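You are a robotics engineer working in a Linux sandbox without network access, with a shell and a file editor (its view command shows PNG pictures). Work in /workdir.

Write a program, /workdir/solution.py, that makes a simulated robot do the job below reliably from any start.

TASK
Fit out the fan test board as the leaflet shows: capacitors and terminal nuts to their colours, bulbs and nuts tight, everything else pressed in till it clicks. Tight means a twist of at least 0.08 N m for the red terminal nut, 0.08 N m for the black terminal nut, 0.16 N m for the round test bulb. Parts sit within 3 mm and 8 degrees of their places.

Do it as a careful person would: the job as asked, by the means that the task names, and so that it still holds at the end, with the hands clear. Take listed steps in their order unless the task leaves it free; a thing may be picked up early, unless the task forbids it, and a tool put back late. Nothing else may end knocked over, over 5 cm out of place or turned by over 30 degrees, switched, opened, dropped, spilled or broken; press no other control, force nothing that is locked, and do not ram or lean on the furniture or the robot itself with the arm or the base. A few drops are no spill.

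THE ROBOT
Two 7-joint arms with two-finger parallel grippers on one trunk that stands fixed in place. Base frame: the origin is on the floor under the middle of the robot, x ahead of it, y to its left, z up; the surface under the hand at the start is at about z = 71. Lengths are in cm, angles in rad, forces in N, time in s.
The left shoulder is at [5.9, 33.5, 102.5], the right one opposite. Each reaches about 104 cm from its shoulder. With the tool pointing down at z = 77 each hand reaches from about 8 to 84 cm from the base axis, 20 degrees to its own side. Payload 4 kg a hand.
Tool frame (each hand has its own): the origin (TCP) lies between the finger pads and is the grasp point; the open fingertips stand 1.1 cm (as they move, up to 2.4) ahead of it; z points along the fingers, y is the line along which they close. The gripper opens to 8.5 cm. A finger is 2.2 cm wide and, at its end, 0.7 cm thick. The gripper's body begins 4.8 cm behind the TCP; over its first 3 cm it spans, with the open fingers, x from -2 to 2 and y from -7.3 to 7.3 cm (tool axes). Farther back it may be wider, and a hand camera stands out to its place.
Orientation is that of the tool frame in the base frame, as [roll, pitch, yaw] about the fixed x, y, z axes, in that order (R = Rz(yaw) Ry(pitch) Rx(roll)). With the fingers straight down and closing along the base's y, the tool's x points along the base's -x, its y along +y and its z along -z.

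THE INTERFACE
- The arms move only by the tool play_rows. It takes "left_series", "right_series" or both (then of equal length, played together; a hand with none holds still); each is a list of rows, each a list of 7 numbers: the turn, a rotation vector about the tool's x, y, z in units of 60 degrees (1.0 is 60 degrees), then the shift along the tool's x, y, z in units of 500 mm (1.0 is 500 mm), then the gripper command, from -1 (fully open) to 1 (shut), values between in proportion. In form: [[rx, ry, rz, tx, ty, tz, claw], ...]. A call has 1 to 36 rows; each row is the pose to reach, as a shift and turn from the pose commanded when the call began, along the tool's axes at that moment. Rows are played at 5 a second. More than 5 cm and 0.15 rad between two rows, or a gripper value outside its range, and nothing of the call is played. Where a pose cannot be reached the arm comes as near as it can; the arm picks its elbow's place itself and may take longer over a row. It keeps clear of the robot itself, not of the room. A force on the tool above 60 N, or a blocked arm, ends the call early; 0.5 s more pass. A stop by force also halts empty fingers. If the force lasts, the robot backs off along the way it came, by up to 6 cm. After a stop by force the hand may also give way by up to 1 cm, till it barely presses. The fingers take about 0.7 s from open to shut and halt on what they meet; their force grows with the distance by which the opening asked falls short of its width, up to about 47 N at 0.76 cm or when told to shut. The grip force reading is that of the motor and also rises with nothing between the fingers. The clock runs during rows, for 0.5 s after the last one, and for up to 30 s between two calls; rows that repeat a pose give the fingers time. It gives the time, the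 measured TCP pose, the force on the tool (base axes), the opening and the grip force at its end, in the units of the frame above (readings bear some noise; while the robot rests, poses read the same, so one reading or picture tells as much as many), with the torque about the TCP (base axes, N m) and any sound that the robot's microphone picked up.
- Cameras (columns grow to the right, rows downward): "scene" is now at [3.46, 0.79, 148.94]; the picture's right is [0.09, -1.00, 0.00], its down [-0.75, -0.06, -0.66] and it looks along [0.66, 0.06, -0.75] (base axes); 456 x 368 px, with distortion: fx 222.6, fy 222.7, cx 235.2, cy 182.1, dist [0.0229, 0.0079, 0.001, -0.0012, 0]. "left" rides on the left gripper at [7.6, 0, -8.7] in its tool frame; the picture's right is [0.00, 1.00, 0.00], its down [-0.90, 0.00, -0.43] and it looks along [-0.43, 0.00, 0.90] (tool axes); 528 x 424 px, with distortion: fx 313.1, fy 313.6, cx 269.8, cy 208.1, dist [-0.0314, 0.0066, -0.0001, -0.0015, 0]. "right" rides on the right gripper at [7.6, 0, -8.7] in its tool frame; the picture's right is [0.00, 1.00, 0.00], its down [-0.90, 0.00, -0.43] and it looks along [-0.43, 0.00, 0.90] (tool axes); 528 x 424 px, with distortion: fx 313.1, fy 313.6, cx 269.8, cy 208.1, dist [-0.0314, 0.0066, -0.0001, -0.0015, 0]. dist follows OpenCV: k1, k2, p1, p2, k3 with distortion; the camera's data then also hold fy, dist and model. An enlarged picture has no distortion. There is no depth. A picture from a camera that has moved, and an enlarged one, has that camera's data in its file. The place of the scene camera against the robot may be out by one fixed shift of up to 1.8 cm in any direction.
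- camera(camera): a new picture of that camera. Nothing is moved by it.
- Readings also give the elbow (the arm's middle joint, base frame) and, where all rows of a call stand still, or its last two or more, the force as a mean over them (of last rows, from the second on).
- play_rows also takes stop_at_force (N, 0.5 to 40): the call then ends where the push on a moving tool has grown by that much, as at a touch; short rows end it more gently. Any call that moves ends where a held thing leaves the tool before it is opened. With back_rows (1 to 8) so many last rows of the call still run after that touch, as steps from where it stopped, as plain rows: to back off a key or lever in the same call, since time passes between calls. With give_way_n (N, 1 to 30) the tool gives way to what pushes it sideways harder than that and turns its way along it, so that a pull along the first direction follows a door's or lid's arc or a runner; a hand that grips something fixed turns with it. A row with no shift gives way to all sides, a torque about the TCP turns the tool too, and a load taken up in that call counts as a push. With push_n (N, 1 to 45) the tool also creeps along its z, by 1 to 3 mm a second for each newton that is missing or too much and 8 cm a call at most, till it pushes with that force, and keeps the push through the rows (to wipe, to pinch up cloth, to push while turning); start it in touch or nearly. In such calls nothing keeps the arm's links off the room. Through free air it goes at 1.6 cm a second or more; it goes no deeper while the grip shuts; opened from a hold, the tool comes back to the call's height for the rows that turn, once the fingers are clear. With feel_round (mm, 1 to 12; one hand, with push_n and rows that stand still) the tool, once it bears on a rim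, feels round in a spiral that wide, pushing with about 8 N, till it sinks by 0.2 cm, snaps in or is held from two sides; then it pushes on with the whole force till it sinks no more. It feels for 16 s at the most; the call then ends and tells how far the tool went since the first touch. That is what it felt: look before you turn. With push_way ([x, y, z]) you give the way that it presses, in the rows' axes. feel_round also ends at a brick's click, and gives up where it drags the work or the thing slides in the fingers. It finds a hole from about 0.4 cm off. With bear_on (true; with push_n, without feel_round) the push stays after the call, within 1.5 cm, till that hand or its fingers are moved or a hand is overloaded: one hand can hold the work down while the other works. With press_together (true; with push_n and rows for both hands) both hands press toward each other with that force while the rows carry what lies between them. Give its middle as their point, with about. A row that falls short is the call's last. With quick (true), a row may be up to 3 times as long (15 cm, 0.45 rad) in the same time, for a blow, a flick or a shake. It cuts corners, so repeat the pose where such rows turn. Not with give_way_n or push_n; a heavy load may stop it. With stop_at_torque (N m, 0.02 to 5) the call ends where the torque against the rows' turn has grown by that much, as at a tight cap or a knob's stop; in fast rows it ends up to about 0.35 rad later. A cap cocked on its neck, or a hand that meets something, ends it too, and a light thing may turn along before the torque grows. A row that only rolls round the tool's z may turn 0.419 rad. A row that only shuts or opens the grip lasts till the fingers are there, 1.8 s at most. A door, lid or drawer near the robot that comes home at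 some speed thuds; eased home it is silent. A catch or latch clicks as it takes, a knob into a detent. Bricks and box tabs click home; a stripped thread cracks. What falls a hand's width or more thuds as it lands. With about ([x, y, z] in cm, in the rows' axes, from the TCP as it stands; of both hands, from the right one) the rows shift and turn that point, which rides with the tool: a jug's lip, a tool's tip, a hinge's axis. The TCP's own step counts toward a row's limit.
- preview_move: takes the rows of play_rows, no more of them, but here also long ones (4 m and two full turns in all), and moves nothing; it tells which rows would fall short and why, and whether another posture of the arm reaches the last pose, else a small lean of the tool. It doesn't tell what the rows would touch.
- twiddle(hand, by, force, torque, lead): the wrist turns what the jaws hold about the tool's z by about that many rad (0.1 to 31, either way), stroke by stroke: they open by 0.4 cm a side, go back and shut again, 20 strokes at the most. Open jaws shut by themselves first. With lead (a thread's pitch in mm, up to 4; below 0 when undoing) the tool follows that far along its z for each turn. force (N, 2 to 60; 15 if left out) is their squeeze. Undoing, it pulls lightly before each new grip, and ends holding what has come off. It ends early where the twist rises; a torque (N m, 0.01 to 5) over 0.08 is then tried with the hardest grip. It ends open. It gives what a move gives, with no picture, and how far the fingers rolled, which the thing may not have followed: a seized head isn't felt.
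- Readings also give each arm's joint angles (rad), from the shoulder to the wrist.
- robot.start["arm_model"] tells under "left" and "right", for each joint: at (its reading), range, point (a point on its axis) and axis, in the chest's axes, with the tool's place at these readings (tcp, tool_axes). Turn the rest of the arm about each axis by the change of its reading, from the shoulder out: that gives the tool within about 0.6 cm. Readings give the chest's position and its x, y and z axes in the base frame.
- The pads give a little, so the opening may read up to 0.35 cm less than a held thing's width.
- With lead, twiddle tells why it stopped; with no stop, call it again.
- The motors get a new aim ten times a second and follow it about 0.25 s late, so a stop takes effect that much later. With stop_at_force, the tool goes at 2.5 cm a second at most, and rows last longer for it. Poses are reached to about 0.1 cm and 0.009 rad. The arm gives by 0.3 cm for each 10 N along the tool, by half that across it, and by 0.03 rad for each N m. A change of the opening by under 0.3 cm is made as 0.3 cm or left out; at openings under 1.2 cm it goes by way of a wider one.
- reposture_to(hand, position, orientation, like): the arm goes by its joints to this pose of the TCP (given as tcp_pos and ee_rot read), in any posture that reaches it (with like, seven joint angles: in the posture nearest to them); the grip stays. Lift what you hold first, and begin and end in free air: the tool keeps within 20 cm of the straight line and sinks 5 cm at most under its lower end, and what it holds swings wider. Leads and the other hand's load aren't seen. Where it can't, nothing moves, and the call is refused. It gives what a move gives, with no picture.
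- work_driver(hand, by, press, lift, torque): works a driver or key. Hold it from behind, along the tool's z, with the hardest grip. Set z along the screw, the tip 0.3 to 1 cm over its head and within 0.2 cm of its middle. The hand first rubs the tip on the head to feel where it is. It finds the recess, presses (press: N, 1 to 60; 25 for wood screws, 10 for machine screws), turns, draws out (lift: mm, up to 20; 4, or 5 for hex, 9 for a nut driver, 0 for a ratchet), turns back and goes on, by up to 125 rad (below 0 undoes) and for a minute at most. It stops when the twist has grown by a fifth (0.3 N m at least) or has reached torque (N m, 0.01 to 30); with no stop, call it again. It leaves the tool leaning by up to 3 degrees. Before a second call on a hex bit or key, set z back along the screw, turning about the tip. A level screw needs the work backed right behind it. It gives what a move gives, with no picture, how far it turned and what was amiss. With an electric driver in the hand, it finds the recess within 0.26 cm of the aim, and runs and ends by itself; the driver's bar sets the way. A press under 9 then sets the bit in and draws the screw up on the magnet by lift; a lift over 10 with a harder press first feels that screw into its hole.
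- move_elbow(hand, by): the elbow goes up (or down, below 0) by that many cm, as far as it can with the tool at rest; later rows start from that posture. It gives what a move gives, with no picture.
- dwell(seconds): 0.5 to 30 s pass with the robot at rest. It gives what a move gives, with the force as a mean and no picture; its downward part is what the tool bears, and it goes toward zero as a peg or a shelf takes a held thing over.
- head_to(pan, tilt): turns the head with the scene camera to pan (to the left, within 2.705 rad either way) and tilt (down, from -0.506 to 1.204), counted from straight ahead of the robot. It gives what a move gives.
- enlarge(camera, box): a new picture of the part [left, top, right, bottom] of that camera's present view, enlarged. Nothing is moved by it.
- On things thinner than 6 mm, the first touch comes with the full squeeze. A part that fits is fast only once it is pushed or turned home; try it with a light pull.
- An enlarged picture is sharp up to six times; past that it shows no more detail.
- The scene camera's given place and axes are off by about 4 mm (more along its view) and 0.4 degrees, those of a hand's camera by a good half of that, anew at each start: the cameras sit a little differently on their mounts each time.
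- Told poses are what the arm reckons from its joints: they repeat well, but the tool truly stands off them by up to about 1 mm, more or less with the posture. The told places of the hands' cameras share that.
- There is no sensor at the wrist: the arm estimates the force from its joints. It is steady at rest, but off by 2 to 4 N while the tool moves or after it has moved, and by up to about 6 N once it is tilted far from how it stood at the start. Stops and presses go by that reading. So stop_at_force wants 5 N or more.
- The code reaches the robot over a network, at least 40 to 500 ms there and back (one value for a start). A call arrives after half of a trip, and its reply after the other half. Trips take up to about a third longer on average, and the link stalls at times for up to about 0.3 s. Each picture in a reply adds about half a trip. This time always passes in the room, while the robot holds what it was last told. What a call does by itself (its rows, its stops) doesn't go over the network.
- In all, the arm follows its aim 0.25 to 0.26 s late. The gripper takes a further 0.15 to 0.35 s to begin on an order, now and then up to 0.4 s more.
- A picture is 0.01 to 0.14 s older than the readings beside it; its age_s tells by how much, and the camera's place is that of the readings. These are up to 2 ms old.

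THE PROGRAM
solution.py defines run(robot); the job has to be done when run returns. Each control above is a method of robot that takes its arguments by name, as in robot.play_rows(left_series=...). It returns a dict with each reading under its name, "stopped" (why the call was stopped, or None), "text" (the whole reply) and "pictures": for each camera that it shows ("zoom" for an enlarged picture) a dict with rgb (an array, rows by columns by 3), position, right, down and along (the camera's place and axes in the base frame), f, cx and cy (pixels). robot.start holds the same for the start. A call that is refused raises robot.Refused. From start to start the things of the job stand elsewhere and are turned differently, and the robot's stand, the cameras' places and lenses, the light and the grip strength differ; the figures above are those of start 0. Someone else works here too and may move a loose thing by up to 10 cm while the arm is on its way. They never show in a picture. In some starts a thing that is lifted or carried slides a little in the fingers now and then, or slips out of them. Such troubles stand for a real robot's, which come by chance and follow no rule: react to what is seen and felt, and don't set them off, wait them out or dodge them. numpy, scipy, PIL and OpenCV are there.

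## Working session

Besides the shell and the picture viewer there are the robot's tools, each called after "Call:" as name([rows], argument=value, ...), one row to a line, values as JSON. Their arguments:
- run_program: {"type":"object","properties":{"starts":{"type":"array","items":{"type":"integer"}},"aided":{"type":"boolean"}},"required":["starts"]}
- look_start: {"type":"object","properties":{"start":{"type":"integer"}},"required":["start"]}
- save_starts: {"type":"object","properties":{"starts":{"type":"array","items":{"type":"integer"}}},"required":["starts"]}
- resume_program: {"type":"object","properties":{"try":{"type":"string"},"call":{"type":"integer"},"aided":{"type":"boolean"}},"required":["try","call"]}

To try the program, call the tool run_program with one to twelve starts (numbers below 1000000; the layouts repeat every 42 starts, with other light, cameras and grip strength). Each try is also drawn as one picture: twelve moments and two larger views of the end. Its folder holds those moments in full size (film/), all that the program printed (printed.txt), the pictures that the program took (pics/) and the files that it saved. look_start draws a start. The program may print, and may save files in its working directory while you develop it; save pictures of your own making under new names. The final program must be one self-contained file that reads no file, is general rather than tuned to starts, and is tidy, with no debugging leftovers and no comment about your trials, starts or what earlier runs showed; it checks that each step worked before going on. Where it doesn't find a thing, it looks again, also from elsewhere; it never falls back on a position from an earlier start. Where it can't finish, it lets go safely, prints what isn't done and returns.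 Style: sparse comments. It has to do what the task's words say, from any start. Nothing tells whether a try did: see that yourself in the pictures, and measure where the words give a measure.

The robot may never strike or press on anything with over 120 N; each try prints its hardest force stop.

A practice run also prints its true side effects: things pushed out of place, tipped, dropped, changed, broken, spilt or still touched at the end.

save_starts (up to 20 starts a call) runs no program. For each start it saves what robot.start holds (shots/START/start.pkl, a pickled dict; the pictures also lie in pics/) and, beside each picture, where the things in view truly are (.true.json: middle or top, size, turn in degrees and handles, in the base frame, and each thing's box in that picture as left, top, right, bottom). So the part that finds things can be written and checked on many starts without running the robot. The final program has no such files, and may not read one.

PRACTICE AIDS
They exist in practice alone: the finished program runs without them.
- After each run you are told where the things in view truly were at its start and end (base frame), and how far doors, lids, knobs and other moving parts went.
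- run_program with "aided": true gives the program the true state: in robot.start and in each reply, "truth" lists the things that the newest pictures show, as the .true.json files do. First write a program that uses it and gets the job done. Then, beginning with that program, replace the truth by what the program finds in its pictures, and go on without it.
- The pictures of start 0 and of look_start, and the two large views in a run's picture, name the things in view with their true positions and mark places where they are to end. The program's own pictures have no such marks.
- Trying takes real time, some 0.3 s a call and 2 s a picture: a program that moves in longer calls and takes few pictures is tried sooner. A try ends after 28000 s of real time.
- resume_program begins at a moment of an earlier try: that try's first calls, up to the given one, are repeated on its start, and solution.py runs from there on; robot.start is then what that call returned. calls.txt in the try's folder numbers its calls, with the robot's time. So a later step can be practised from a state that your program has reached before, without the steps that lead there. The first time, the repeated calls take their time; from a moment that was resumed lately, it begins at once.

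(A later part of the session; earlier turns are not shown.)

```bash
cd /workdir && cat dev/a_geom.py dev/b_models.py
```

```text
"""Fits out the fan test board: finds the parts with the hand cameras, turns them upright and seats them."""
import contextlib
import functools
import itertools
import operator

import cv2
import numpy as np
from scipy.spatial import ConvexHull
from scipy.spatial.transform import Rotation

DEG = np.pi / 180
EX, EY, EZ = np.eye(3)
first_of = operator.itemgetter(0)

# Log ratios red to green and green to blue, their spreads, and the range of brightness.
PALETTE = {"any": (0, 0, 99, 99, 0, 999), "white": (0.04, 0.04, 0.06, 0.08, 105, 999),
           "cream": (0.1, 0.22, 0.08, 0.09, 70, 999), "black": (0.07, 0.04, 0.12, 0.15, 0, 95),
           "red": (1.15, 0.25, 0.33, 0.25, 0, 999), "yellow": (0.23, 1.2, 0.12, 0.33, 40, 999),
           "blue": (-0.42, -0.43, 0.22, 0.2, 0, 999), "green": (-0.52, 0.45, 0.22, 0.2, 0, 999),
           "brass": (0.25, 0.78, 0.13, 0.25, 0, 999), "steel": (0.06, 0.05, 0.13, 0.15, 45, 999),
           "brown": (0.5, 0.4, 0.12, 0.18, 0, 130), "plate": (-0.045, -0.04, 0.05, 0.05, 70, 210),
           "mat": (0.25, 0.37, 0.07, 0.1, 45, 180), "dark": (0.1, 0.12, 0.2, 0.3, 0, 85)}
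COLOURS = list(PALETTE)


# ---------------------------------------------------------------- poses

def unit(v):
    v = np.asarray(v, float)
    return v / (np.linalg.norm(v, axis=-1, keepdims=True) + 1e-12)


def turn(v):
    return Rotation.from_rotvec(v).as_matrix()


def about(axis, a):
    return turn(np.multiply.outer(np.asarray(a, float), axis))


def yaws(step, span=360):
    return about(EZ, np.arange(0, span, step) * DEG)


def rotvec(R):
    return Rotation.from_matrix(R).as_rotvec()


def angle(a, b):
    return float(np.arccos(np.clip(unit(a) @ unit(b), -1, 1)))


def swing(a, b):
    """The shortest rotation that takes direction a to direction b."""
    return turn(unit(np.cross(a, b)) * angle(a, b))


def pose(R=None, p=(0, 0, 0)):
    R = np.eye(3) if R is None else np.asarray(R)
    p = np.asarray(p, float)
    T = np.zeros(np.broadcast_shapes(R.shape[:-2], p.shape[:-1]) + (4, 4))
    T[..., :3, :3], T[..., :3, 3], T[..., 3, 3] = R, p, 1
    return T


def shift(x=0.0, y=0.0, z=0.0):
    return pose(None, (x, y, z))


def moved(T, d):
    return pose(T[:3, :3], T[:3, 3] + d)


def inv(T):
    Rt = np.swapaxes(T[..., :3, :3], -1, -2)
    return pose(Rt, -(Rt @ T[..., :3, 3:])[..., 0])


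def apply(T, P):
    return P @ np.swapaxes(T[..., :3, :3], -1, -2) + (T[:3, 3] if T.ndim == 2 else T[..., None, :3, 3])


def frame(z, y):
    z = unit(z)
    y = unit(y - z * (z @ y))
    return np.stack([np.cross(y, z), y, z], 1)


def gap(A, B):
    return float(np.linalg.norm(A[:3, 3] - B[:3, 3])), float(np.linalg.norm(rotvec(A[:3, :3].T @ B[:3, :3])))


def between(A, B, t):
    return pose(A[:3, :3] @ turn(rotvec(A[:3, :3].T @ B[:3, :3]) * t), A[:3, 3] + (B[:3, 3] - A[:3, 3]) * t)


def spaced(length, step, least=1):
    n = max(least, int(round(length / step + 0.013)))
    return (np.arange(n) + 0.5) / n


# ---------------------------------------------------------------- shapes

class Shape:
    """A rigid thing made of convex pieces, with the edges and the coloured skin that a camera sees of it."""

    def __init__(self, step=0.22):
        self.step = step
        self.hulls, self.corners, self.edge_rows, self.limb_rows, self.skin_rows = [], [], [], [], []
        self.globe = None

    def _hull(self, V):
        planes = ConvexHull(V).equations
        self.hulls.append(planes[np.unique(planes.round(4), axis=0, return_index=True)[1]])
        self.corners.append(np.asarray(V))

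    def _edges(self, P, T, n1, n2, colour, radius=0.0, flat=False):
        rows = np.zeros((len(P), 15))
        for k, v in enumerate((P, T, n1, n2)):
            rows[:, 3 * k:3 * k + 3] = v
        rows[:, 12:] = radius, flat, COLOURS.index(colour)
        self.edge_rows.append(rows)

    def _skin(self, P, n, colour, weight=1):
        rows = np.zeros((len(P), 8))
        rows[:, :3], rows[:, 3:6], rows[:, 6:] = P, n, (COLOURS.index(colour), weight)
        self.skin_rows.append(rows)

    def line(self, a, b, n1, n2, colour, radius=0.0, flat=False):
        a, b = np.asarray(a, float), np.asarray(b, float)
        t = spaced(np.linalg.norm(b - a), self.step)[:, None]
        self._edges(a + (b - a) * t, unit(b - a), n1, n2, colour, radius, flat)

    def block(self, size, centre, colour, radius=0.0, R=np.eye(3), edges=True):
        half, centre = np.array(size) / 2, np.asarray(centre, float)
        signs = np.array(list(itertools.product((-1, 1), repeat=3)))
        bevels = np.eye(3) if radius else [0]
        self._hull(centre + np.concatenate([signs * (half - radius + radius * b) for b in bevels]) @ R.T)
        if not edges:
            return self
        core = R * (half - radius)
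        for i, j, k in ((0, 1, 2), (1, 2, 0), (2, 0, 1)):
            for a, b in itertools.product((-1, 1), repeat=2):
                mid = centre + a * core[:, j] + b * core[:, k]
                self.line(mid - core[:, i], mid + core[:, i], a * R[:, j], b * R[:, k], colour, radius)
            u, v = (2 * spaced(size[m], 2.2 * self.step) - 1 for m in (j, k))
            patch = np.array([s * core[:, j] + t * core[:, k] for s in u for t in v])
            for a in (-1, 1):
                self._skin(centre + a * half[i] * R[:, i] + patch, a * R[:, i], colour)
        return self

    def _round(self, r, step):
        phi = 2 * np.pi * spaced(2 * np.pi * r, step, 8)
        return np.stack([np.cos(phi), np.sin(phi), 0 * phi], 1)

    def lathe(self, profile, colour, at=(0, 0), hull=True, bare=()):
        """A solid of revolution; the profile lists (radius, height) from the bottom up."""
        at = np.array([*at, 0.0])
        pts = np.array([(0, profile[0][1]), *profile, (0, profile[-1][1])], float)
        d = np.diff(pts, axis=0)
        normals = unit(np.stack([d[:, 1], -d[:, 0]], 1))
        if hull:
            self._hull(np.concatenate([at + self._round(1, 0.39) * r + z * EZ for r, z in profile]))
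        for k, (nr, nz) in enumerate(normals):
            length = np.linalg.norm(d[k])
            if k and pts[k, 0] > 0.1 and normals[k - 1] @ normals[k] < 0.9:
                e = self._round(pts[k, 0], self.step)
                self._edges(at + e * pts[k, 0] + pts[k, 1] * EZ, np.cross(EZ, e),
                            e * normals[k - 1, 0] + EZ * normals[k - 1, 1], e * nr + EZ * nz, colour)
            if length < 0.05:
                continue
            if nr > 0.05:
                for r, z in pts[k] + d[k] * spaced(length, self.step)[:, None]:
                    self.limb_rows += [[*at[:2], r, z, nr, nz, side, COLOURS.index(colour)] for side in (-1, 1)]
            if k not in bare and length > 0.25:
                for r, z in pts[k] + d[k] * spaced(length, 2.2 * self.step)[:, None]:
                    e = self._round(r, 2.2 * self.step)
                    self._skin(at + e * r + z * EZ, e * nr + EZ * nz, colour)
        return self

    def ball(self, r, z, colour):
        k = np.arange(160) + 0.5
        up, phi = 1 - k / 80, k * np.pi * (3 - 5 ** 0.5)
        n = np.stack([np.sqrt(1 - up ** 2) * np.cos(phi), np.sqrt(1 - up ** 2) * np.sin(phi), up], 1)
        self._hull(n * r + z * EZ)
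        self._skin(n * r + z * EZ, n, colour)
        self.globe = (r, z * EZ, COLOURS.index(colour))
        return self

    def disc(self, r, z, colour, at=(0, 0), up=1, weight=0, rim=True):
        """A round patch or the mouth of a hole on a level face; weight is how much its colour counts."""
        e, at = self._round(r, self.step), np.array([*at, z])
        if rim:
            self._edges(at + e * r, np.cross(up * EZ, e), up * EZ, up * EZ, colour, flat=True)
        if weight:
            self._skin(at + self._round(r / 2, self.step) * r / 2, up * EZ, colour, weight)
        return self

    def window(self, size, centre, colour, corner=0.0, grain=0.0):
        """A rectangular patch or the mouth of a slot on a level face; grain spaces its skin."""
        half = np.array([*size, 0.0]) / 2
        for out in (EX, EY, -EX, -EY):
            mid, along = centre + half * out, (half - corner) * np.cross(EZ, out)
            self.line(mid - along, mid + along, EZ, EZ, colour, flat=True)
        if grain:
            patch = itertools.product(2 * spaced(size[0], grain) - 1, 2 * spaced(size[1], grain) - 1, [0])
            self._skin(centre + half * np.array(list(patch)), EZ, colour)
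        return self

    def finish(self):
        def outside(P):
            return ~np.any([(P @ h[:, :3].T + h[:, 3]).max(1) < -0.01 for h in self.hulls], 0)

        def stack(rows, n):
            return np.vstack([np.zeros((0, n))] + [np.atleast_2d(r) for r in rows])

        e, s = stack(self.edge_rows, 15), stack(self.skin_rows, 8)
        self.edges = e[outside(e[:, :3] + unit(e[:, 6:9] + e[:, 9:12]) * (e[:, 12:13] + 0.05))]
        self.skin = s[outside(s[:, :3] + s[:, 3:6] * 0.05)]
        self.limbs = stack(self.limb_rows, 8)
        self.points = np.concatenate(self.corners)
        self.low, self.high = self.points.min(0), self.points.max(0)
        self.middle = (self.low + self.high) / 2
        self.reach = np.linalg.norm(self.points - self.middle, axis=1).max()
        self.centres = np.array([V.mean(0) for V in self.corners])
        self.radii = np.array([np.linalg.norm(V - V.mean(0), axis=1).max() for V in self.corners])
        return self

    def hides(self, P, eye, margin=0.03):
        """Which points lie behind or inside the shape, seen from eye; a negative margin grows the shape."""
        hidden, ray, to = np.zeros(len(P), bool), eye - P, eye - self.centres
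        near = (to ** 2).sum(1) - (unit(ray) @ to.T) ** 2 < (self.radii + abs(margin)) ** 2
        for k in np.nonzero(near.any(0))[0]:
            h, i = self.hulls[k], near[:, k]
            d, v = P[i] @ h[:, :3].T + h[:, 3] + margin, ray[i] @ h[:, :3].T
            t = -d / np.where(np.abs(v) < 1e-9, 1e-9, v)
            hidden[i] |= np.where(v < 0, t, 0).max(1).clip(0) < np.where(v >= 0, t, 1).min(1).clip(None, 1)
        return hidden

    def distance(self, P):
        return np.min([(P @ h[:, :3].T + h[:, 3]).max(-1) for h in self.hulls], 0)

    def contour(self, eye, every=1):
        """Per eye: edge points, their outward normals across the view, their role and their colour.

        The role is 0 for unseen, 1 for a crease, 2 for a mark and 3 for the outline."""
        eye = eye[..., None, :]
        e, m = self.edges[::every], self.limbs[(np.arange(len(self.limbs)) // 2) % every == 0]
        ray = unit(eye - e[:, :3])
        s1, s2 = (ray * e[:, 6:9]).sum(-1), (ray * e[:, 9:12]).sum(-1)
        rim = (s1 > 0) != (s2 > 0)
        role = np.where(rim, 3, np.where(np.minimum(s1, s2) > 0.12, 1 + e[:, 13], 0))
        out = unit(np.where(rim, np.abs(s2), 1)[..., None] * e[:, 6:9]
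                   + np.where(rim, np.abs(s1), 1)[..., None] * e[:, 9:12])
        across = np.cross(e[:, 3:6], ray)
        role = np.where((across ** 2).sum(-1) > 0.08, role, 0)
        across = unit(across) * np.where(((across * out).sum(-1) < 0) & (e[:, 13] == 0), -1, 1)[..., None]
        d = eye[..., :2] - m[:, :2]
        rho = np.linalg.norm(d, axis=-1) + 1e-9
        c = (m[:, 2] - m[:, 5] / m[:, 4] * (eye[..., 2] - m[:, 3])) / rho
        phi = np.arctan2(d[..., 1], d[..., 0]) + m[:, 6] * np.arccos(c.clip(-1, 1))
        cos, sin = np.cos(phi), np.sin(phi)
        limb = np.stack([m[:, 0] + m[:, 2] * cos, m[:, 1] + m[:, 2] * sin, m[:, 3] + 0 * cos], -1)
        normal = np.stack([m[:, 4] * cos, m[:, 4] * sin, m[:, 5] + 0 * cos], -1)
        found = [(e[:, :3] + out * e[:, 12:13], across, role, e[:, 14]),
                 (limb, normal, np.where(np.abs(c) < 0.995, 3, 0), m[:, 7])]
        if self.globe:
            r, centre, colour = self.globe
            ray, ring = unit(eye - centre), self._round(r, self.step * every)
            side = unit(np.cross(ray, [0.013, 0.007, 1]))
            s = r / np.linalg.norm(eye - centre, axis=-1, keepdims=True)
            normal = (ring[:, :1] * side + ring[:, 1:2] * np.cross(ray, side)) * np.sqrt(1 - s * s) + ray * s
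            limb = centre + r * normal
            found.append((limb, normal, np.where(normal[..., 2] > -0.75, 3, 0), np.full(len(ring), colour)))
        P, M, role, colour = zip(*found)
        return (np.concatenate(P, -2), np.concatenate(M, -2),
                np.concatenate(role, -1).astype(int), np.concatenate(colour).astype(int))



# ---------------------------------------------------------------- the things of the job

ROW = 7.2
BAYS = -0.4 - 4.3 * np.arange(4)
FUSE_BAYS = 4.6 + 4.2 * np.arange(3)
TERMINALS = {"red": -9.2, "black": -13.5}
SOCKETS = (5.5, 12.2)
RING_COLOURS = ("white", "yellow", "blue", "green")
TABLE_HEIGHT, BOARD_HEIGHT, MAT_HEIGHT = 71.0, 4.5, 0.8


def board_shape():
    """Origin in the middle of the plate's top, x away from the robot."""
    s = Shape(0.3).block((22, 32, BOARD_HEIGHT), (0, 0, -BOARD_HEIGHT / 2), "any", edges=False)
    s.window((22, 32), (0, 0, 0), "plate", 0.6, 2.0).window((4.02, 4.42), (0, 11.2, 0), "brown", 0.1, 1.2)
    s.disc(0.6, 0.01, "any", (0, 5)).disc(0.9, 0.01, "any", (0, 5))
    for y, colour in zip(BAYS, RING_COLOURS):
        s.window((4.02, 2.22), (0, y, 0), "brown", 0.1, 1.1)
        s.lathe([(1.5, 0), (1.5, 1.4)], colour, (ROW, y), bare=(0, 2)).disc(1.22, 1.4, "any", (ROW, y))
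    for y, x in itertools.product(BAYS[:2], (-0.95, 0.95)):
        s.disc(0.19, 0.01, "any", (x - ROW, y)).disc(0.41, 0.01, "brass", (x - ROW, y))
    for colour, y in TERMINALS.items():
        s.lathe([(1.1, 0), (1.1, 0.5)], colour, (-ROW, y)).lathe([(0.3, 0.5), (0.3, 1.8)], "brass", (-ROW, y))
    for y in FUSE_BAYS:
        s.block((5.2, 2.4, 1.4), (-ROW, y, 0.7), "any", edges=False)
        s.window((5.2, 2.4), (-ROW, y, 1.4), "white", 0.4, 1.2)
    for y in SOCKETS:
        s.lathe([(2.7, 0), (2.7, 0.4)], "white", (ROW, y)).lathe([(1.9, 0.4), (1.9, 2.95)], "white", (ROW, y), bare=(2,))
        s.disc(1.47, 2.95, "any", (ROW, y))
    return s.finish()


def rocker_shape():
    s = Shape().block((4.0, 2.2, 2.6), (0, 0, 1.3), "white", 0.06)
    for k in (-1, 1):
        s.block((1.9, 1.6, 0.6), (0.6 * k, 0, 2.68), "white", R=turn(-0.13 * k * EY))
    return s.finish()


def regulator_shape():
    s = Shape().block((4.0, 4.4, 2.6), (0, 0, 1.3), "cream", 0.06)
    return s.lathe([(0.3, 2.6), (0.3, 3.8)], "steel").finish()


def knob_shape():
    s = Shape(0.18).lathe([(1.3, 0), (1.22, 1.68), (0.98, 1.8)], "black", bare=(3,))
    return s.disc(0.79, 1.8, "white", weight=3).finish()


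def lens_shape():
    s = Shape(0.14).lathe([(0.5, 0), (0.6, 0.1), (0.6, 0.97)], "black")
    return s.lathe([(0.85, 0.97), (0.85, 1.9), (0.62, 2.45), (0.1, 2.6)], "red").finish()


def capacitor_shape(colour):
    s = Shape().lathe([(1.2, 0), (1.2, 4.44), (1.07, 4.6)], colour, bare=(0, 3))
    return s.disc(0.98, 4.6, "dark", weight=8).disc(0.98, 0, colour, up=-1, weight=8, rim=False).finish()


def fuse_shape():
    s = Shape(0.2).block((4.6, 2.0, 1.4), (0, 0, 0.7), "white", 0.3).block((3.3, 1.2, 1.3), (0, 0, 1.75), "white", 0.3)
    for x in (-1.4, 1.4):
        s.block((0.8, 0.12, 1.3), (x, 0, -0.45), "brass")
    return s.finish()


def link_shape():
    s = Shape(0.18).block((3.2, 1.4, 2.3), (0, 0, 1.05), "black", 0.25)
    for x in (-0.95, 0.95):
        s.lathe([(0.08, -1.3), (0.19, -1.1), (0.19, 0.1)], "brass", (x, 0))
    return s.finish()


def nut_shape(colour):
    s = Shape(0.18).lathe([(1.24, 0), (1.24, 1.6)], colour)
    return s.disc(0.41, 1.6, "any").disc(0.41, 0, "any", up=-1).finish()


def bulb_shape():
    s = Shape(0.22).lathe([(0.45, 0), (1.3, 0.68), (1.3, 2.56)], "steel").lathe([(1.28, 2.56), (1.63, 3.9)], "white")
    return s.ball(2.25, 5.35, "white").finish()


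MAT_SIZE = (27.0, 25.5)
HOLDERS = {"lens": [(-7.5, -7.5)], "fuse": [(0.5, -8), (0.5, 0), (0.5, 8)], "link": [(-8, 3.5), (-8, 9.5)],
           "bulb": [(9.5, -5), (9.5, 5)]}


def mat_shape(side):
    """Origin in the middle of the top; the holders stand on it."""
    s = Shape(0.4).block((*MAT_SIZE, MAT_HEIGHT), (0, 0, -MAT_HEIGHT / 2), "any", edges=False)
    s.window(MAT_SIZE, (0, 0, 0), "mat", 0.3, 2.5)
    if side == "right":
        return s.block((2.6, 2.6, 1.05), (*HOLDERS["lens"][0], 0.525), "brown", 0.1).finish()
    for (x, y), (dx, length) in itertools.product(HOLDERS["fuse"], ((-2.12, 0.4), (0, 1.6), (2.12, 0.4))):
        s.block((length, 1.6, 1.3), (x + dx, y, 0.65), "brown", 0.08)
    for at in HOLDERS["link"]:
        s.block((3.4, 1.6, 1.3), (*at, 0.65), "brown", 0.1)
    for at in HOLDERS["bulb"]:
        s.lathe([(1.97, 0), (1.97, 2.0)], "brown", at, bare=(0, 2))
    return s.finish()


def fingertip(opening):
    """How far the fingertips stand ahead of the TCP."""
    return 1.08 + 0.95 * (np.sqrt(5.715 ** 2 - (opening / 2 - 0.49) ** 2) - 4.3)


def hand_boxes(opening):
    """The gripper as boxes (size, centre, axes) in the tool frame, the fingers first."""
    def bar(a, b, width, thickness):
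        a, b = np.array([0, *a]), np.array([0, *b])
        return (width, thickness, np.linalg.norm(b - a) + 0.6 * thickness), (a + b) / 2, frame(b - a, np.cross(b - a, EX))

    h, t, crank, level = opening / 2, fingertip(opening), (8.5 - opening) / 8.5 * 0.8 - 0.12, np.eye(3)
    boxes = []
    for s in (-1, 1):
        heel, knee = (s * (h + 2.57), t - 5.1), (s * (3.06 + 3.17 * np.cos(crank)), 3.17 * np.sin(crank) - 8.36)
        boxes += [((2.2, 0.75, 3.75), (0, s * (h + 0.375), t - 1.875), level),
                  ((1.4, 0.6, 3.95), (0, s * (h + 1.0), t - 2.325), level),
                  bar((s * (h + 0.9), t - 4.2), heel, 2.7, 1.5), bar((s * (h + 0.8), t - 4.5), (s * 1.32, -7.76), 3.9, 1.2),
                  bar(heel, knee, 2.7, 1.4), bar(knee, (s * 3.06, -8.36), 2.0, 1.4)]
    boxes += [((4.0, 7.5, 4), (0, 0, -8.6), level), ((7.2, 7.2, 5), (0, 0, -11.4), level),
              ((8.4, 8.4, 16), (0, 0, -22), level), ((2.6, 2.6, 2.6), (8.2, 0, -9.9), turn(-0.445 * EY)),
              ((4.6, 1.2, 1.0), (5.4, 0, -11.6), turn(-0.5 * EY)), ((4.4, 9.2, 2.6), (6, 0, -15.4), level),
              ((2.2, 3.6, 3.8), (-4.9, 0, -10), level)]
    return [tuple(np.array(v, float) for v in box) for box in boxes]


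@functools.lru_cache(None)
def hand_shape(opening):
    s = Shape()
    for size, centre, R in hand_boxes(opening)[:13]:
        s.block(size, centre, "any", R=R, edges=False)
    return s.finish()


UPRIGHT, ON_SIDE, ON_END, UPSIDE_DOWN = np.eye(3), turn(90 * DEG * EX), turn(90 * DEG * EY), turn(180 * DEG * EX)


class Kind:
    """A sort of part, with the ways it may lie: the usual ones and those after a fall."""

    def __init__(self, name, shape, colour, is_round, usual, fallen, in_holder=None):
        self.name, self.shape, self.colour, self.round = name, shape, COLOURS.index(colour), is_round
        self.family = name.split()[-1]
        self.usual, self.rests, self.in_holder = usual, usual + fallen, in_holder
        self.twins = pose(yaws(15 if is_round else 180))
        inside = np.stack(np.meshgrid(*[np.arange(a + 0.1, b, 0.25) for a, b in zip(shape.low, shape.high)]), -1)
        self.core = inside[shape.distance(inside) < -0.2]

    def differ(self, A, B):
        """The shift and the turn between two poses, leaving out what makes no difference to the part."""
        turned = angle(A[:3, 2], B[:3, 2]) if self.round else min(gap(A @ S, B)[1] for S in self.twins)
        return np.linalg.norm(apply(A, self.shape.middle) - apply(B, self.shape.middle)), turned


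KINDS = {k.name: k for k in [
    Kind("rocker", rocker_shape(), "white", False, [UPRIGHT, ON_SIDE], [ON_END, UPSIDE_DOWN]),
    Kind("regulator", regulator_shape(), "cream", False, [UPRIGHT], [ON_SIDE, ON_END, turn(148 * DEG * EX)]),
    Kind("knob", knob_shape(), "black", True, [UPRIGHT], [ON_SIDE, UPSIDE_DOWN]),
    Kind("lens", lens_shape(), "red", True, [ON_SIDE], [UPRIGHT], 0.05),
    *[Kind(c + " capacitor", capacitor_shape(c), c, True, [ON_SIDE, UPRIGHT], [UPSIDE_DOWN]) for c in RING_COLOURS],
    Kind("fuse", fuse_shape(), "white", False, [ON_SIDE], [ON_END, UPSIDE_DOWN, turn(48 * DEG * EX)], 1.3),
    Kind("link", link_shape(), "black", False, [ON_SIDE], [ON_END, UPSIDE_DOWN], 1.3),
    *[Kind(c + " nut", nut_shape(c), c, True, [UPRIGHT], [ON_SIDE]) for c in ("red", "black")],
    Kind("bulb", bulb_shape(), "white", True, [turn(79 * DEG * EX)], [], 0.1)]}
BOARD, MATS = board_shape(), {side: mat_shape(side) for side in ("right", "left")}
```

```bash
cd /workdir && cat dev/c_vision.py
```

```text
# ---------------------------------------------------------------- vision

def colour_table():
    r, g, b = np.meshgrid(*[np.arange(4.0, 256, 8) + 10] * 3, indexing="ij")
    rg, gb, light = np.log(r / g).ravel(), np.log(g / b).ravel(), np.log((r + g + b) / 3).ravel()
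    grain = 3 / np.exp(light) + 0.11 * ((np.maximum(r, g).ravel() - 238) / 16).clip(0, 1)
    table = []
    for u, v, su, sv, dark, bright in PALETTE.values():
        far = ((rg - u) / np.hypot(su, grain)) ** 2 + ((gb - v) / np.hypot(sv, grain)) ** 2
        beyond = np.maximum(np.log(dark + 10) - light, light - np.log(bright + 10)).clip(0) / 0.15
        table.append(1 / (1 + (far / 2.5) ** 2 + beyond ** 2))
    return np.array(table, np.float32)


LIKE = colour_table()
DEBUG = []  #D


def colour_index(rgb):
    k = np.minimum(rgb, 255).astype(np.int32) >> 3
    return (k[..., 0] << 10) + (k[..., 1] << 5) + k[..., 2]


class View:
    """An undistorted picture with its camera's pose and what stood before the lens."""

    def __init__(self, picture, T=None, balance=(1, 1, 1), blinds=()):
        self.f, self.centre = picture["f"], np.array([picture["cx"], picture["cy"]])
        self.T = told_pose(picture) if T is None else T
        self.blinds = list(blinds)
        rgb = picture["rgb"]
        if "dist" in picture:
            told, wanted = (np.c_[np.diag([self.f, fy, 1])[:, :2], [*self.centre, 1]] for fy in (picture["fy"], self.f))
            rgb = cv2.undistort(rgb, told, np.array(picture["dist"]), None, wanted)
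        self.rgb = cv2.GaussianBlur(rgb.astype(np.float32) * np.float32(balance), (0, 0), 0.7)
        self.size = np.array(rgb.shape[1::-1])

    @property
    def eye(self):
        return self.T[:3, 3]

    def project(self, P):
        c = (P - self.eye) @ self.T[:3, :3]
        return c[..., :2] / np.maximum(c[..., 2:], 0.1) * self.f + self.centre

    def shows(self, uv, border=5):
        return ((uv > border) & (uv < self.size - border)).all(-1)

    def sample(self, uv):
        grid = np.float32(uv.reshape(len(uv), -1, 2))
        return cv2.remap(self.rgb, grid, None, cv2.INTER_LINEAR, borderMode=cv2.BORDER_REPLICATE).reshape(
            *uv.shape[:-1], 3)

    def profiles(self, X, M, steps, apart):
        """The colours on three lines side by side through each point X along M, and the middle line's pixels."""
        uv = self.project(X)
        across = (self.project(X + 0.01 * M) - uv) * 100
        aside = (unit(across[:, ::-1] * [1, -1]) * apart)[:, None, None] * np.array([-1, 0, 1])[:, None, None]
        line = uv[:, None] + across[:, None] * steps[:, None]
        return self.sample(line[:, None] + aside), line

    def colours(self, P):
        return self.sample(self.project(P)) if len(P) else np.zeros((0, 3))

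    def likeness(self, P, colour):
        return LIKE[colour, colour_index(self.colours(P))]

    def clear(self, P, others, margin=-0.08):
        """Which points are in the picture and hidden by none of the other things."""
        seen = self.shows(self.project(P))
        for shape, T in [*self.blinds, *others]:
            back = inv(T)
            seen[seen] = ~shape.hides(apply(back, P[seen]), apply(back, self.eye), margin)
        return seen


def told_pose(picture):
    return pose(turn(rotvec(np.stack([picture[k] for k in ("right", "down", "along")], 1))), picture["position"])


def in_line(shape, T, view, others):
    """Those of the other things that stand near the line of sight."""
    to = apply(T, shape.middle) - view.eye
    return [(s, U) for s, U in others if U is not T
            and np.linalg.norm(np.cross(apply(U, s.middle) - view.eye, unit(to))) < s.reach + shape.reach]


def open_edges(shape, T, view, others, every):
    """Caps the edges' roles: at 0 where they are hidden, at a crease where a white part lies behind its own outline."""
    eye = apply(inv(T), view.eye)
    P, M, role, colour = shape.contour(eye, every)
    seen = role > 0
    lifted = P[seen] + M[seen] * 0.04 * (role[seen] == 3)[:, None] + unit(eye - P[seen]) * 0.15
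    seen[seen] = ~shape.hides(lifted, eye) & view.clear(apply(T, lifted), others)
    inner = seen & (role == 3) & (colour == COLOURS.index("white")) & (shape.reach < 5)
    inner[inner] = shape.hides(2 * (P + 0.15 * M)[inner] - eye, eye)
    return 3 * seen - 2 * inner


def find_edges(view, X, M, role, colour, span):
    """For each model edge point, how far out along its normal the picture's edge lies, and how sure that is."""
    pixel = np.linalg.norm(X - view.eye, axis=1).mean() / view.f
    n = int(np.clip(span / pixel, 3, 12))
    step = max(pixel, span / n)
    s = np.arange(-n - 3, n + 4) * step
    lines, line = view.profiles(X, M, s, 1.5 * step / pixel)
    profile = lines.mean(1)
    rise = np.linalg.norm(profile[:, 2:] - profile[:, :-2], axis=-1)
    a, b, c = rise[:, 1:-3], rise[:, 2:-2], rise[:, 3:-1]
    like = LIKE[colour[:, None], colour_index(profile)]
    inner, outer = np.maximum(like[:, :-6], like[:, 1:-5]), np.minimum(like[:, 6:], like[:, 5:-1])
    tint = (0.15 + 0.85 * inner) * np.where(role[:, None] == 1, 0.15 + 0.85 * outer,
                                            1 - 0.5 * outer * (colour[:, None] > 0))
    contrast = b / (profile[:, 3:-3].mean(-1) + 30)
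    worth = ((b >= c) & (b > a)) * tint * ((contrast - 0.03) / 0.15).clip(0, 1)
    k = (worth * contrast ** 0.3 * np.exp(-0.5 * (s[3:-3] / (0.7 * span + 0.5 * pixel)) ** 2)).argmax(1)
    i = np.arange(len(X))
    offset = s[3:-3][k] + step * (0.5 * (a - c)[i, k] / np.minimum((a - 2 * b + c)[i, k], -1e-6)).clip(-1, 1)
    return offset, worth[i, k] * view.shows(line[i, k + 3]), pixel


def belief(shift_by, turn_by, axes=np.eye(3)):
    """The information matrix of a pose known to within these shifts and turns about the given axes."""
    info = np.zeros((6, 6))
    for k, spread in ((0, shift_by), (3, turn_by)):
        info[k:k + 3, k:k + 3] = axes / (np.ones(3) * spread) ** 2 @ axes.T
    return info


def fit(shape, T, views, spans, info, others=(), every=1, play=0.04, mount=None):
    """Moves the shape onto the pictures' edges. With mount, the cameras' common error is solved for too."""
    first, nudges = T, np.zeros((len(views), 2))
    others = [in_line(shape, T, v, others) for v in views]
    size, drift = 12 + 2 * len(views), np.zeros(6)
    for n, span in enumerate(spans):
        if n % 3 == 0:
            seen = [open_edges(shape, T, v, o, every) for v, o in zip(views, others)]
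        centre, rows = apply(T, shape.middle), [np.zeros((0, size + 3))]
        for k, view in enumerate(views):
            U = moved(T, view.T[:3, :2] @ nudges[k])
            P, M, role, colour = shape.contour(apply(inv(U), view.eye), every)
            role = np.minimum(role, seen[k])
            use = role > 0
            if use.sum() < 3:
                continue
            X, M, axes = apply(U, P[use]), M[use] @ T[:3, :3].T, view.T[:3, :3]
            offset, worth, pixel = find_edges(view, X, M, role[use], colour[use], span)
            row = np.zeros((len(X), size + 3))
            row[:, :3], row[:, 3:6] = M, np.cross(X - centre, M)
            row[:, 6:9], row[:, 9:12] = -M @ axes, -np.cross(X - view.eye, M) @ axes
            row[:, 12 + 2 * k:14 + 2 * k] = M @ axes[:, :2]
            row[:, -3], row[:, -1] = offset, 0.3 * span + 0.5 * pixel
            row[:, -2] = worth * np.where(role[use] == 1, 0.3, 1) * every / (pixel + 0.04 + 0.3 * span) ** 2
            rows.append(row)
        rows = np.vstack(rows)
        J, (offset, worth, scale) = rows[:, :size], rows[:, size:].T
        prior = np.diag(np.r_[np.zeros(6), np.full(6, 1e12 if mount is None else 0), np.full(size - 12, play ** -2)])
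        prior[:6, :6] = info
        prior[6:12, 6:12] += 0 if mount is None else mount
        pull = -prior @ np.r_[centre - apply(first, shape.middle), rotvec(T[:3, :3] @ first[:3, :3].T), drift,
                              nudges.ravel()]
        d, weight = np.zeros(size), worth
        for _ in range(4):
            d = np.linalg.solve(J.T @ (J * weight[:, None]) + prior, J.T @ (weight * offset) + pull)
            weight = worth / (1 + ((offset - J @ d) / scale) ** 2) ** 2
        T = pose(turn(d[3:6]), centre + d[:3]) @ moved(T, -centre)
        nudges += d[12:].reshape(-1, 2)
        if mount is not None:
            drift += d[6:12]
            for view in views:
                view.T = view.T @ pose(turn(d[9:12]), d[6:9])
    return T


def judge(shape, T, views, others=(), colour=None):
    """How well the pictures bear out the shape at this pose, from 0 to 1."""
    edge, skin, spill = np.zeros((3, 2)) + [0, 2]
    for view in views:
        near, eye = in_line(shape, T, view, others), apply(inv(T), view.eye)
        P, M, role, hue = shape.contour(eye)
        role = np.minimum(role, open_edges(shape, T, view, near, 1))
        if np.count_nonzero(role) < 3:
            continue
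        P, M, role, hue = (a[role > 0] for a in (P, M, role, hue))
        X, M = apply(T, P), M @ T[:3, :3].T
        offset, worth, pixel = find_edges(view, X, M, role, hue, 0.12)
        weight = np.where(role == 1, 0.15, 1)
        edge += weight @ (worth ** 0.5 * np.exp(-(offset / (0.07 + 0.6 * pixel)) ** 2)), weight.sum()
        beside = (X + M * (0.15 + 2 * pixel))[(role == 3) & (hue == colour)]
        beside = beside[view.clear(beside, near)]
        spill += view.likeness(beside, colour).sum(), len(beside)
        P, hue = shape.skin[:, :3], shape.skin[:, 6].astype(int)
        facing = (unit(eye - P) * shape.skin[:, 3:6]).sum(1)
        use = (facing > 0.15) & ~shape.hides(P + unit(eye - P) * 0.1, eye) & view.clear(apply(T, P), near)
        weight = (facing * shape.skin[:, 7])[use]
        skin += weight @ view.likeness(apply(T, P[use]), hue[use]), weight.sum()
    DEBUG[:] = edge[0] / edge[1], skin[0] / skin[1], spill[0] / spill[1], edge[1]  #D
    return edge[0] / (edge[1] + 3) * skin[0] / skin[1] * (1 - 0.3 * spill[0] / spill[1])


def support(shape, T, view, others, doubt=1.0, leeway=0.05):
    """Whatever the colours: the length of the shape's edges that a close picture shows, less what it lacks."""
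    P, M, role, _ = shape.contour(apply(inv(T), view.eye))
    role = np.minimum(role, open_edges(shape, T, view, in_line(shape, T, view, others), 1))
    if np.count_nonzero(role) < 3:
        return -99.0
    X, M, role = apply(T, P[role > 0]), M[role > 0] @ T[:3, :3].T, role[role > 0]
    pixel = np.linalg.norm(X - view.eye, axis=1).mean() / view.f
    s = np.arange(-6, 7) * max(pixel, 0.02)
    lines = view.profiles(X, M, s, 2.5 * s[7] / pixel)[0]
    profile = lines.mean(1)
    rise = np.linalg.norm(profile[:, 2:] - profile[:, :-2], axis=-1)
    peak, astray = rise[:, 1:-1], 1.2 * np.linalg.norm(lines[:, 2, 2:-2] - lines[:, 0, 2:-2], axis=-1)
    found = ((peak >= rise[:, 2:]) & (peak > rise[:, :-2])) * peak ** 2 / (peak ** 2 + astray ** 2 + 1e-9)
    found *= ((peak / (profile[:, 2:-2].mean(-1) + 30) - 0.012) / 0.06).clip(0, 1) * np.exp(-(s[2:-2] / leeway) ** 2)
    gain, loss = np.array([(0, 0), (1, 0.05), (3.8, 1.6), (2.9, 1.4)])[role].T
    return shape.step * np.where(np.abs(M @ view.T[:3, 0]) > 0.8, 0.5, 1) @ (gain * found.max(1) - doubt * loss)


def slopes(image):
    """Per pixel, the squared strength of the edge, and its direction as a vector at twice the angle."""
    gx, gy = (cv2.Sobel(image, cv2.CV_32F, *d, scale=0.25) for d in ((1, 0), (0, 1)))
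    xx, xy, yy = (gx * gx).sum(2), (gx * gy).sum(2), (gy * gy).sum(2)
    return xx + yy, np.dstack([xx - yy, 2 * xy])


def has_slid(shape, before, T, view):
    """Whether the edges of a held part, at T in the earlier picture, have shifted in the later one."""
    middle = apply(inv(before.T) @ T, shape.middle)
    plane = middle + np.stack(np.meshgrid(np.arange(-150, 150), np.arange(-195, 195), 0), -1)[:, :, 0] * shape.reach / 130
    fields = []
    for v in (before, view):
        strength, heading = slopes(cv2.GaussianBlur(np.log(v.sample(v.project(apply(v.T, plane))) + 20), (0, 0), 1.3))
        fields.append(heading / (strength[..., None] + 0.0016))
    P = apply(before.T, plane[1::3, 1::3].reshape(-1, 3) * (1 + 1.5 / middle[2]))
    on_part = shape.hides(apply(inv(T), 2 * P - before.eye), apply(inv(T), before.eye), -0.07) & before.clear(P, [], -0.15)
    pattern = fields[0] * np.kron(on_part.reshape(130, 100), np.ones((3, 3), np.float32))[..., None]
    match = cv2.matchTemplate(fields[1], pattern[45:-45, 4:-4], cv2.TM_CCORR) / ((pattern ** 2).sum() + 1e-6)
    GATE[:] = match[44:47, 3:6].max(), match.max()  #D
    return match[44:47, 3:6].max() < max(0.91 * match.max(), 0.2)


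GATE = []  #D


class Cues:
    """Maps of a picture for the search: one for each colour and one for each direction of edge."""

    PAD, BINS = 70, 8

    def __init__(self, view, slack):
        self.view = view
        layers = [LIKE[k, colour_index(view.rgb)] for k in range(len(COLOURS))]
        strength, heading = slopes(view.rgb)
        strength = ((np.sqrt(strength) / (view.rgb.mean(2) + 30) - 0.04) / 0.25).clip(0, 1)
        heading = 0.5 * np.arctan2(heading[..., 1], heading[..., 0])
        for k in range(self.BINS):
            layers.append(strength * np.cos(heading - np.float32(k * np.pi / self.BINS)) ** 8)
        free = np.ones(view.rgb.shape[:2], np.uint8)
        for shape, T in view.blinds:
            for corners in shape.corners:
                if (apply(inv(view.T) @ T, corners)[:, 2] > 1).all():
                    cv2.fillConvexPoly(free, cv2.convexHull(np.int32(view.project(apply(T, corners)))), 0)
        self.free = np.pad(cv2.erode(free, np.ones((5, 5), np.uint8)), self.PAD) > 0
        self.maps = np.stack([np.where(self.free, np.pad(cv2.GaussianBlur(m, (0, 0), slack), self.PAD) * 255, 70)
                              .astype(np.uint8) for m in layers])

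    def cells(self, P):
        uv = np.rint(self.view.project(P)).astype(int).clip(-self.PAD, self.view.size + self.PAD - 1) + self.PAD
        return uv[..., 1] * self.free.shape[1] + uv[..., 0]

    def probes(self, shape, R, centre, colour, every):
        """For the shape at centre in each turn R: cells to read, and their weights as edge, skin and surroundings."""
        view = self.view
        eye = (view.eye - centre) @ R + shape.middle
        P, M, role, hue = shape.contour(eye, every)
        skin = shape.skin[::(every + 1) // 2]
        facing = (unit(eye[:, None] - skin[:, :3]) * skin[:, 3:6]).sum(-1).clip(0) * (skin[:, 6] > 0) * skin[:, 7]
        X, beside, on = (centre + (Q - shape.middle) @ R.transpose(0, 2, 1) for Q in (P, P + 0.45 * M, skin[:, :3]))
        d = view.project(beside) - view.project(X)
        heading = np.rint(np.arctan2(d[..., 1], d[..., 0]) / np.pi * self.BINS).astype(int) % self.BINS
        for Q, layer, weight in ((X, len(COLOURS) + heading, np.array([0, 0.2, 1, 1])[role]),
                                 (on, skin[:, 6].astype(int), facing), (beside, colour, (role == 3) * (hue == colour))):
            weight = np.float32(weight * view.shows(view.project(Q)))
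            keep = np.argsort(-weight, 1)[:, :max(1, (weight > 0).sum(1).max())]
            yield (np.take_along_axis(a, keep, 1) for a in (self.cells(Q) + layer * self.free.size, weight))


def scan(shape, colour, R, centres, cues, every, gate=0.0):
    """Scores of the shape for each place of its middle and each turn."""
    scores = np.zeros((len(centres), len(R)), np.float32)
    cells = np.array([c.cells(centres) for c in cues], int)
    seen = np.array([c.free.take(k) for c, k in zip(cues, cells)])
    like = np.array([c.maps[colour].take(k) for c, k in zip(cues, cells)]) / 255
    likely = np.nonzero((like * seen).sum(0) > gate * np.maximum(seen.sum(0), min(2, len(cues))) - 1e-9)[0]
    tiles = (centres[likely, :2] // 6) @ [1, 1000]
    for tile in np.unique(tiles):
        i = likely[tiles == tile]
        middle, sums = centres[i].mean(0), np.zeros((2, 3, len(i), len(R)), np.float32)
        for c, cell, counts in zip(cues, cells[:, i], seen[:, i] | (gate == 0)):
            if counts.any():
                for n, (probe, weight) in enumerate(c.probes(shape, R, middle, colour, every)):
                    found = c.maps.take((cell[counts] - c.cells(middle))[:, None, None] + probe, mode="clip")
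                    sums[0, n, counts] += np.einsum("nkp,kp->nk", found, weight) / 255
                    sums[1, n, counts] += weight.sum(1)
        edge, skin, spill = sums[0] / (sums[1] + 3)
        scores[i] = edge * skin * (1 - 0.5 * spill)
    return scores


def grid(centre, radius, step):
    steps = np.arange(-radius, radius + 1e-6, step)
    return np.stack(np.meshgrid(steps, steps, 0), -1).reshape(-1, 3) + centre


def locate(shape, colour, T, views, radius, swivel, others=()):
    """Seeks a large level thing within radius and swivel of the pose T; gives its score and its pose."""
    colour, R = COLOURS.index(colour), about(EZ, np.arange(-swivel, swivel + 1, 3) * DEG) @ T[:3, :3]
    centres = grid(apply(T, shape.middle), radius, 0.8)
    scores = scan(shape, colour, R, centres, [Cues(v, 2.0) for v in views], 5)
    found = []
    for _ in range(3):
        n, k = np.unravel_index(scores.argmax(), scores.shape)
        scores[np.linalg.norm(centres - centres[n], axis=1) < 2] = 0
        U = fit(shape, pose(R[k], centres[n] - R[k] @ shape.middle), views, (1.2, 1, 0.7, 0.5, 0.3, 0.2),
                belief((3, 3, 0.05), (0.001, 0.001, 0.1)), others, 2, 0.15)
        found.append((judge(shape, U, views, others, colour), U))
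    return max(found, key=first_of)


def guesses(kind, places, cues, most):
    """The likeliest poses of a part. Places lists how it may rest, how that leans, and on which ground points."""
    shape, found = kind.shape, []
    for rest, lean, ground in places:
        on_axis = abs(rest[2, 2]) > 0.99
        R = lean @ yaws(360 if on_axis and kind.round else 12, 180 if on_axis else 360) @ rest
        centres = ground + lean[:, 2] * ((shape.middle - shape.points) @ rest[2]).max()
        scores = scan(shape, kind.colour, R, centres, cues, 3, 0.3)
        alike = np.einsum("aij,bij->ab", R, R) > 1 + 2 * np.cos(40 * DEG)
        for _ in range(most):
            if scores.max(initial=0) < 0.03:
                break
            n, k = np.unravel_index(scores.argmax(), scores.shape)
            found.append((scores[n, k], pose(R[k], centres[n] - R[k] @ shape.middle)))
            scores[np.linalg.norm(centres - centres[n], axis=1) < 1.5] *= ~alike[k]
    best = []
    for _, T in sorted(found, key=lambda f: -f[0]):
        if len(best) < most and all(np.any(np.greater(kind.differ(T, U), (0.7, 0.2))) for U in best):
            best.append(T)
    return best
```

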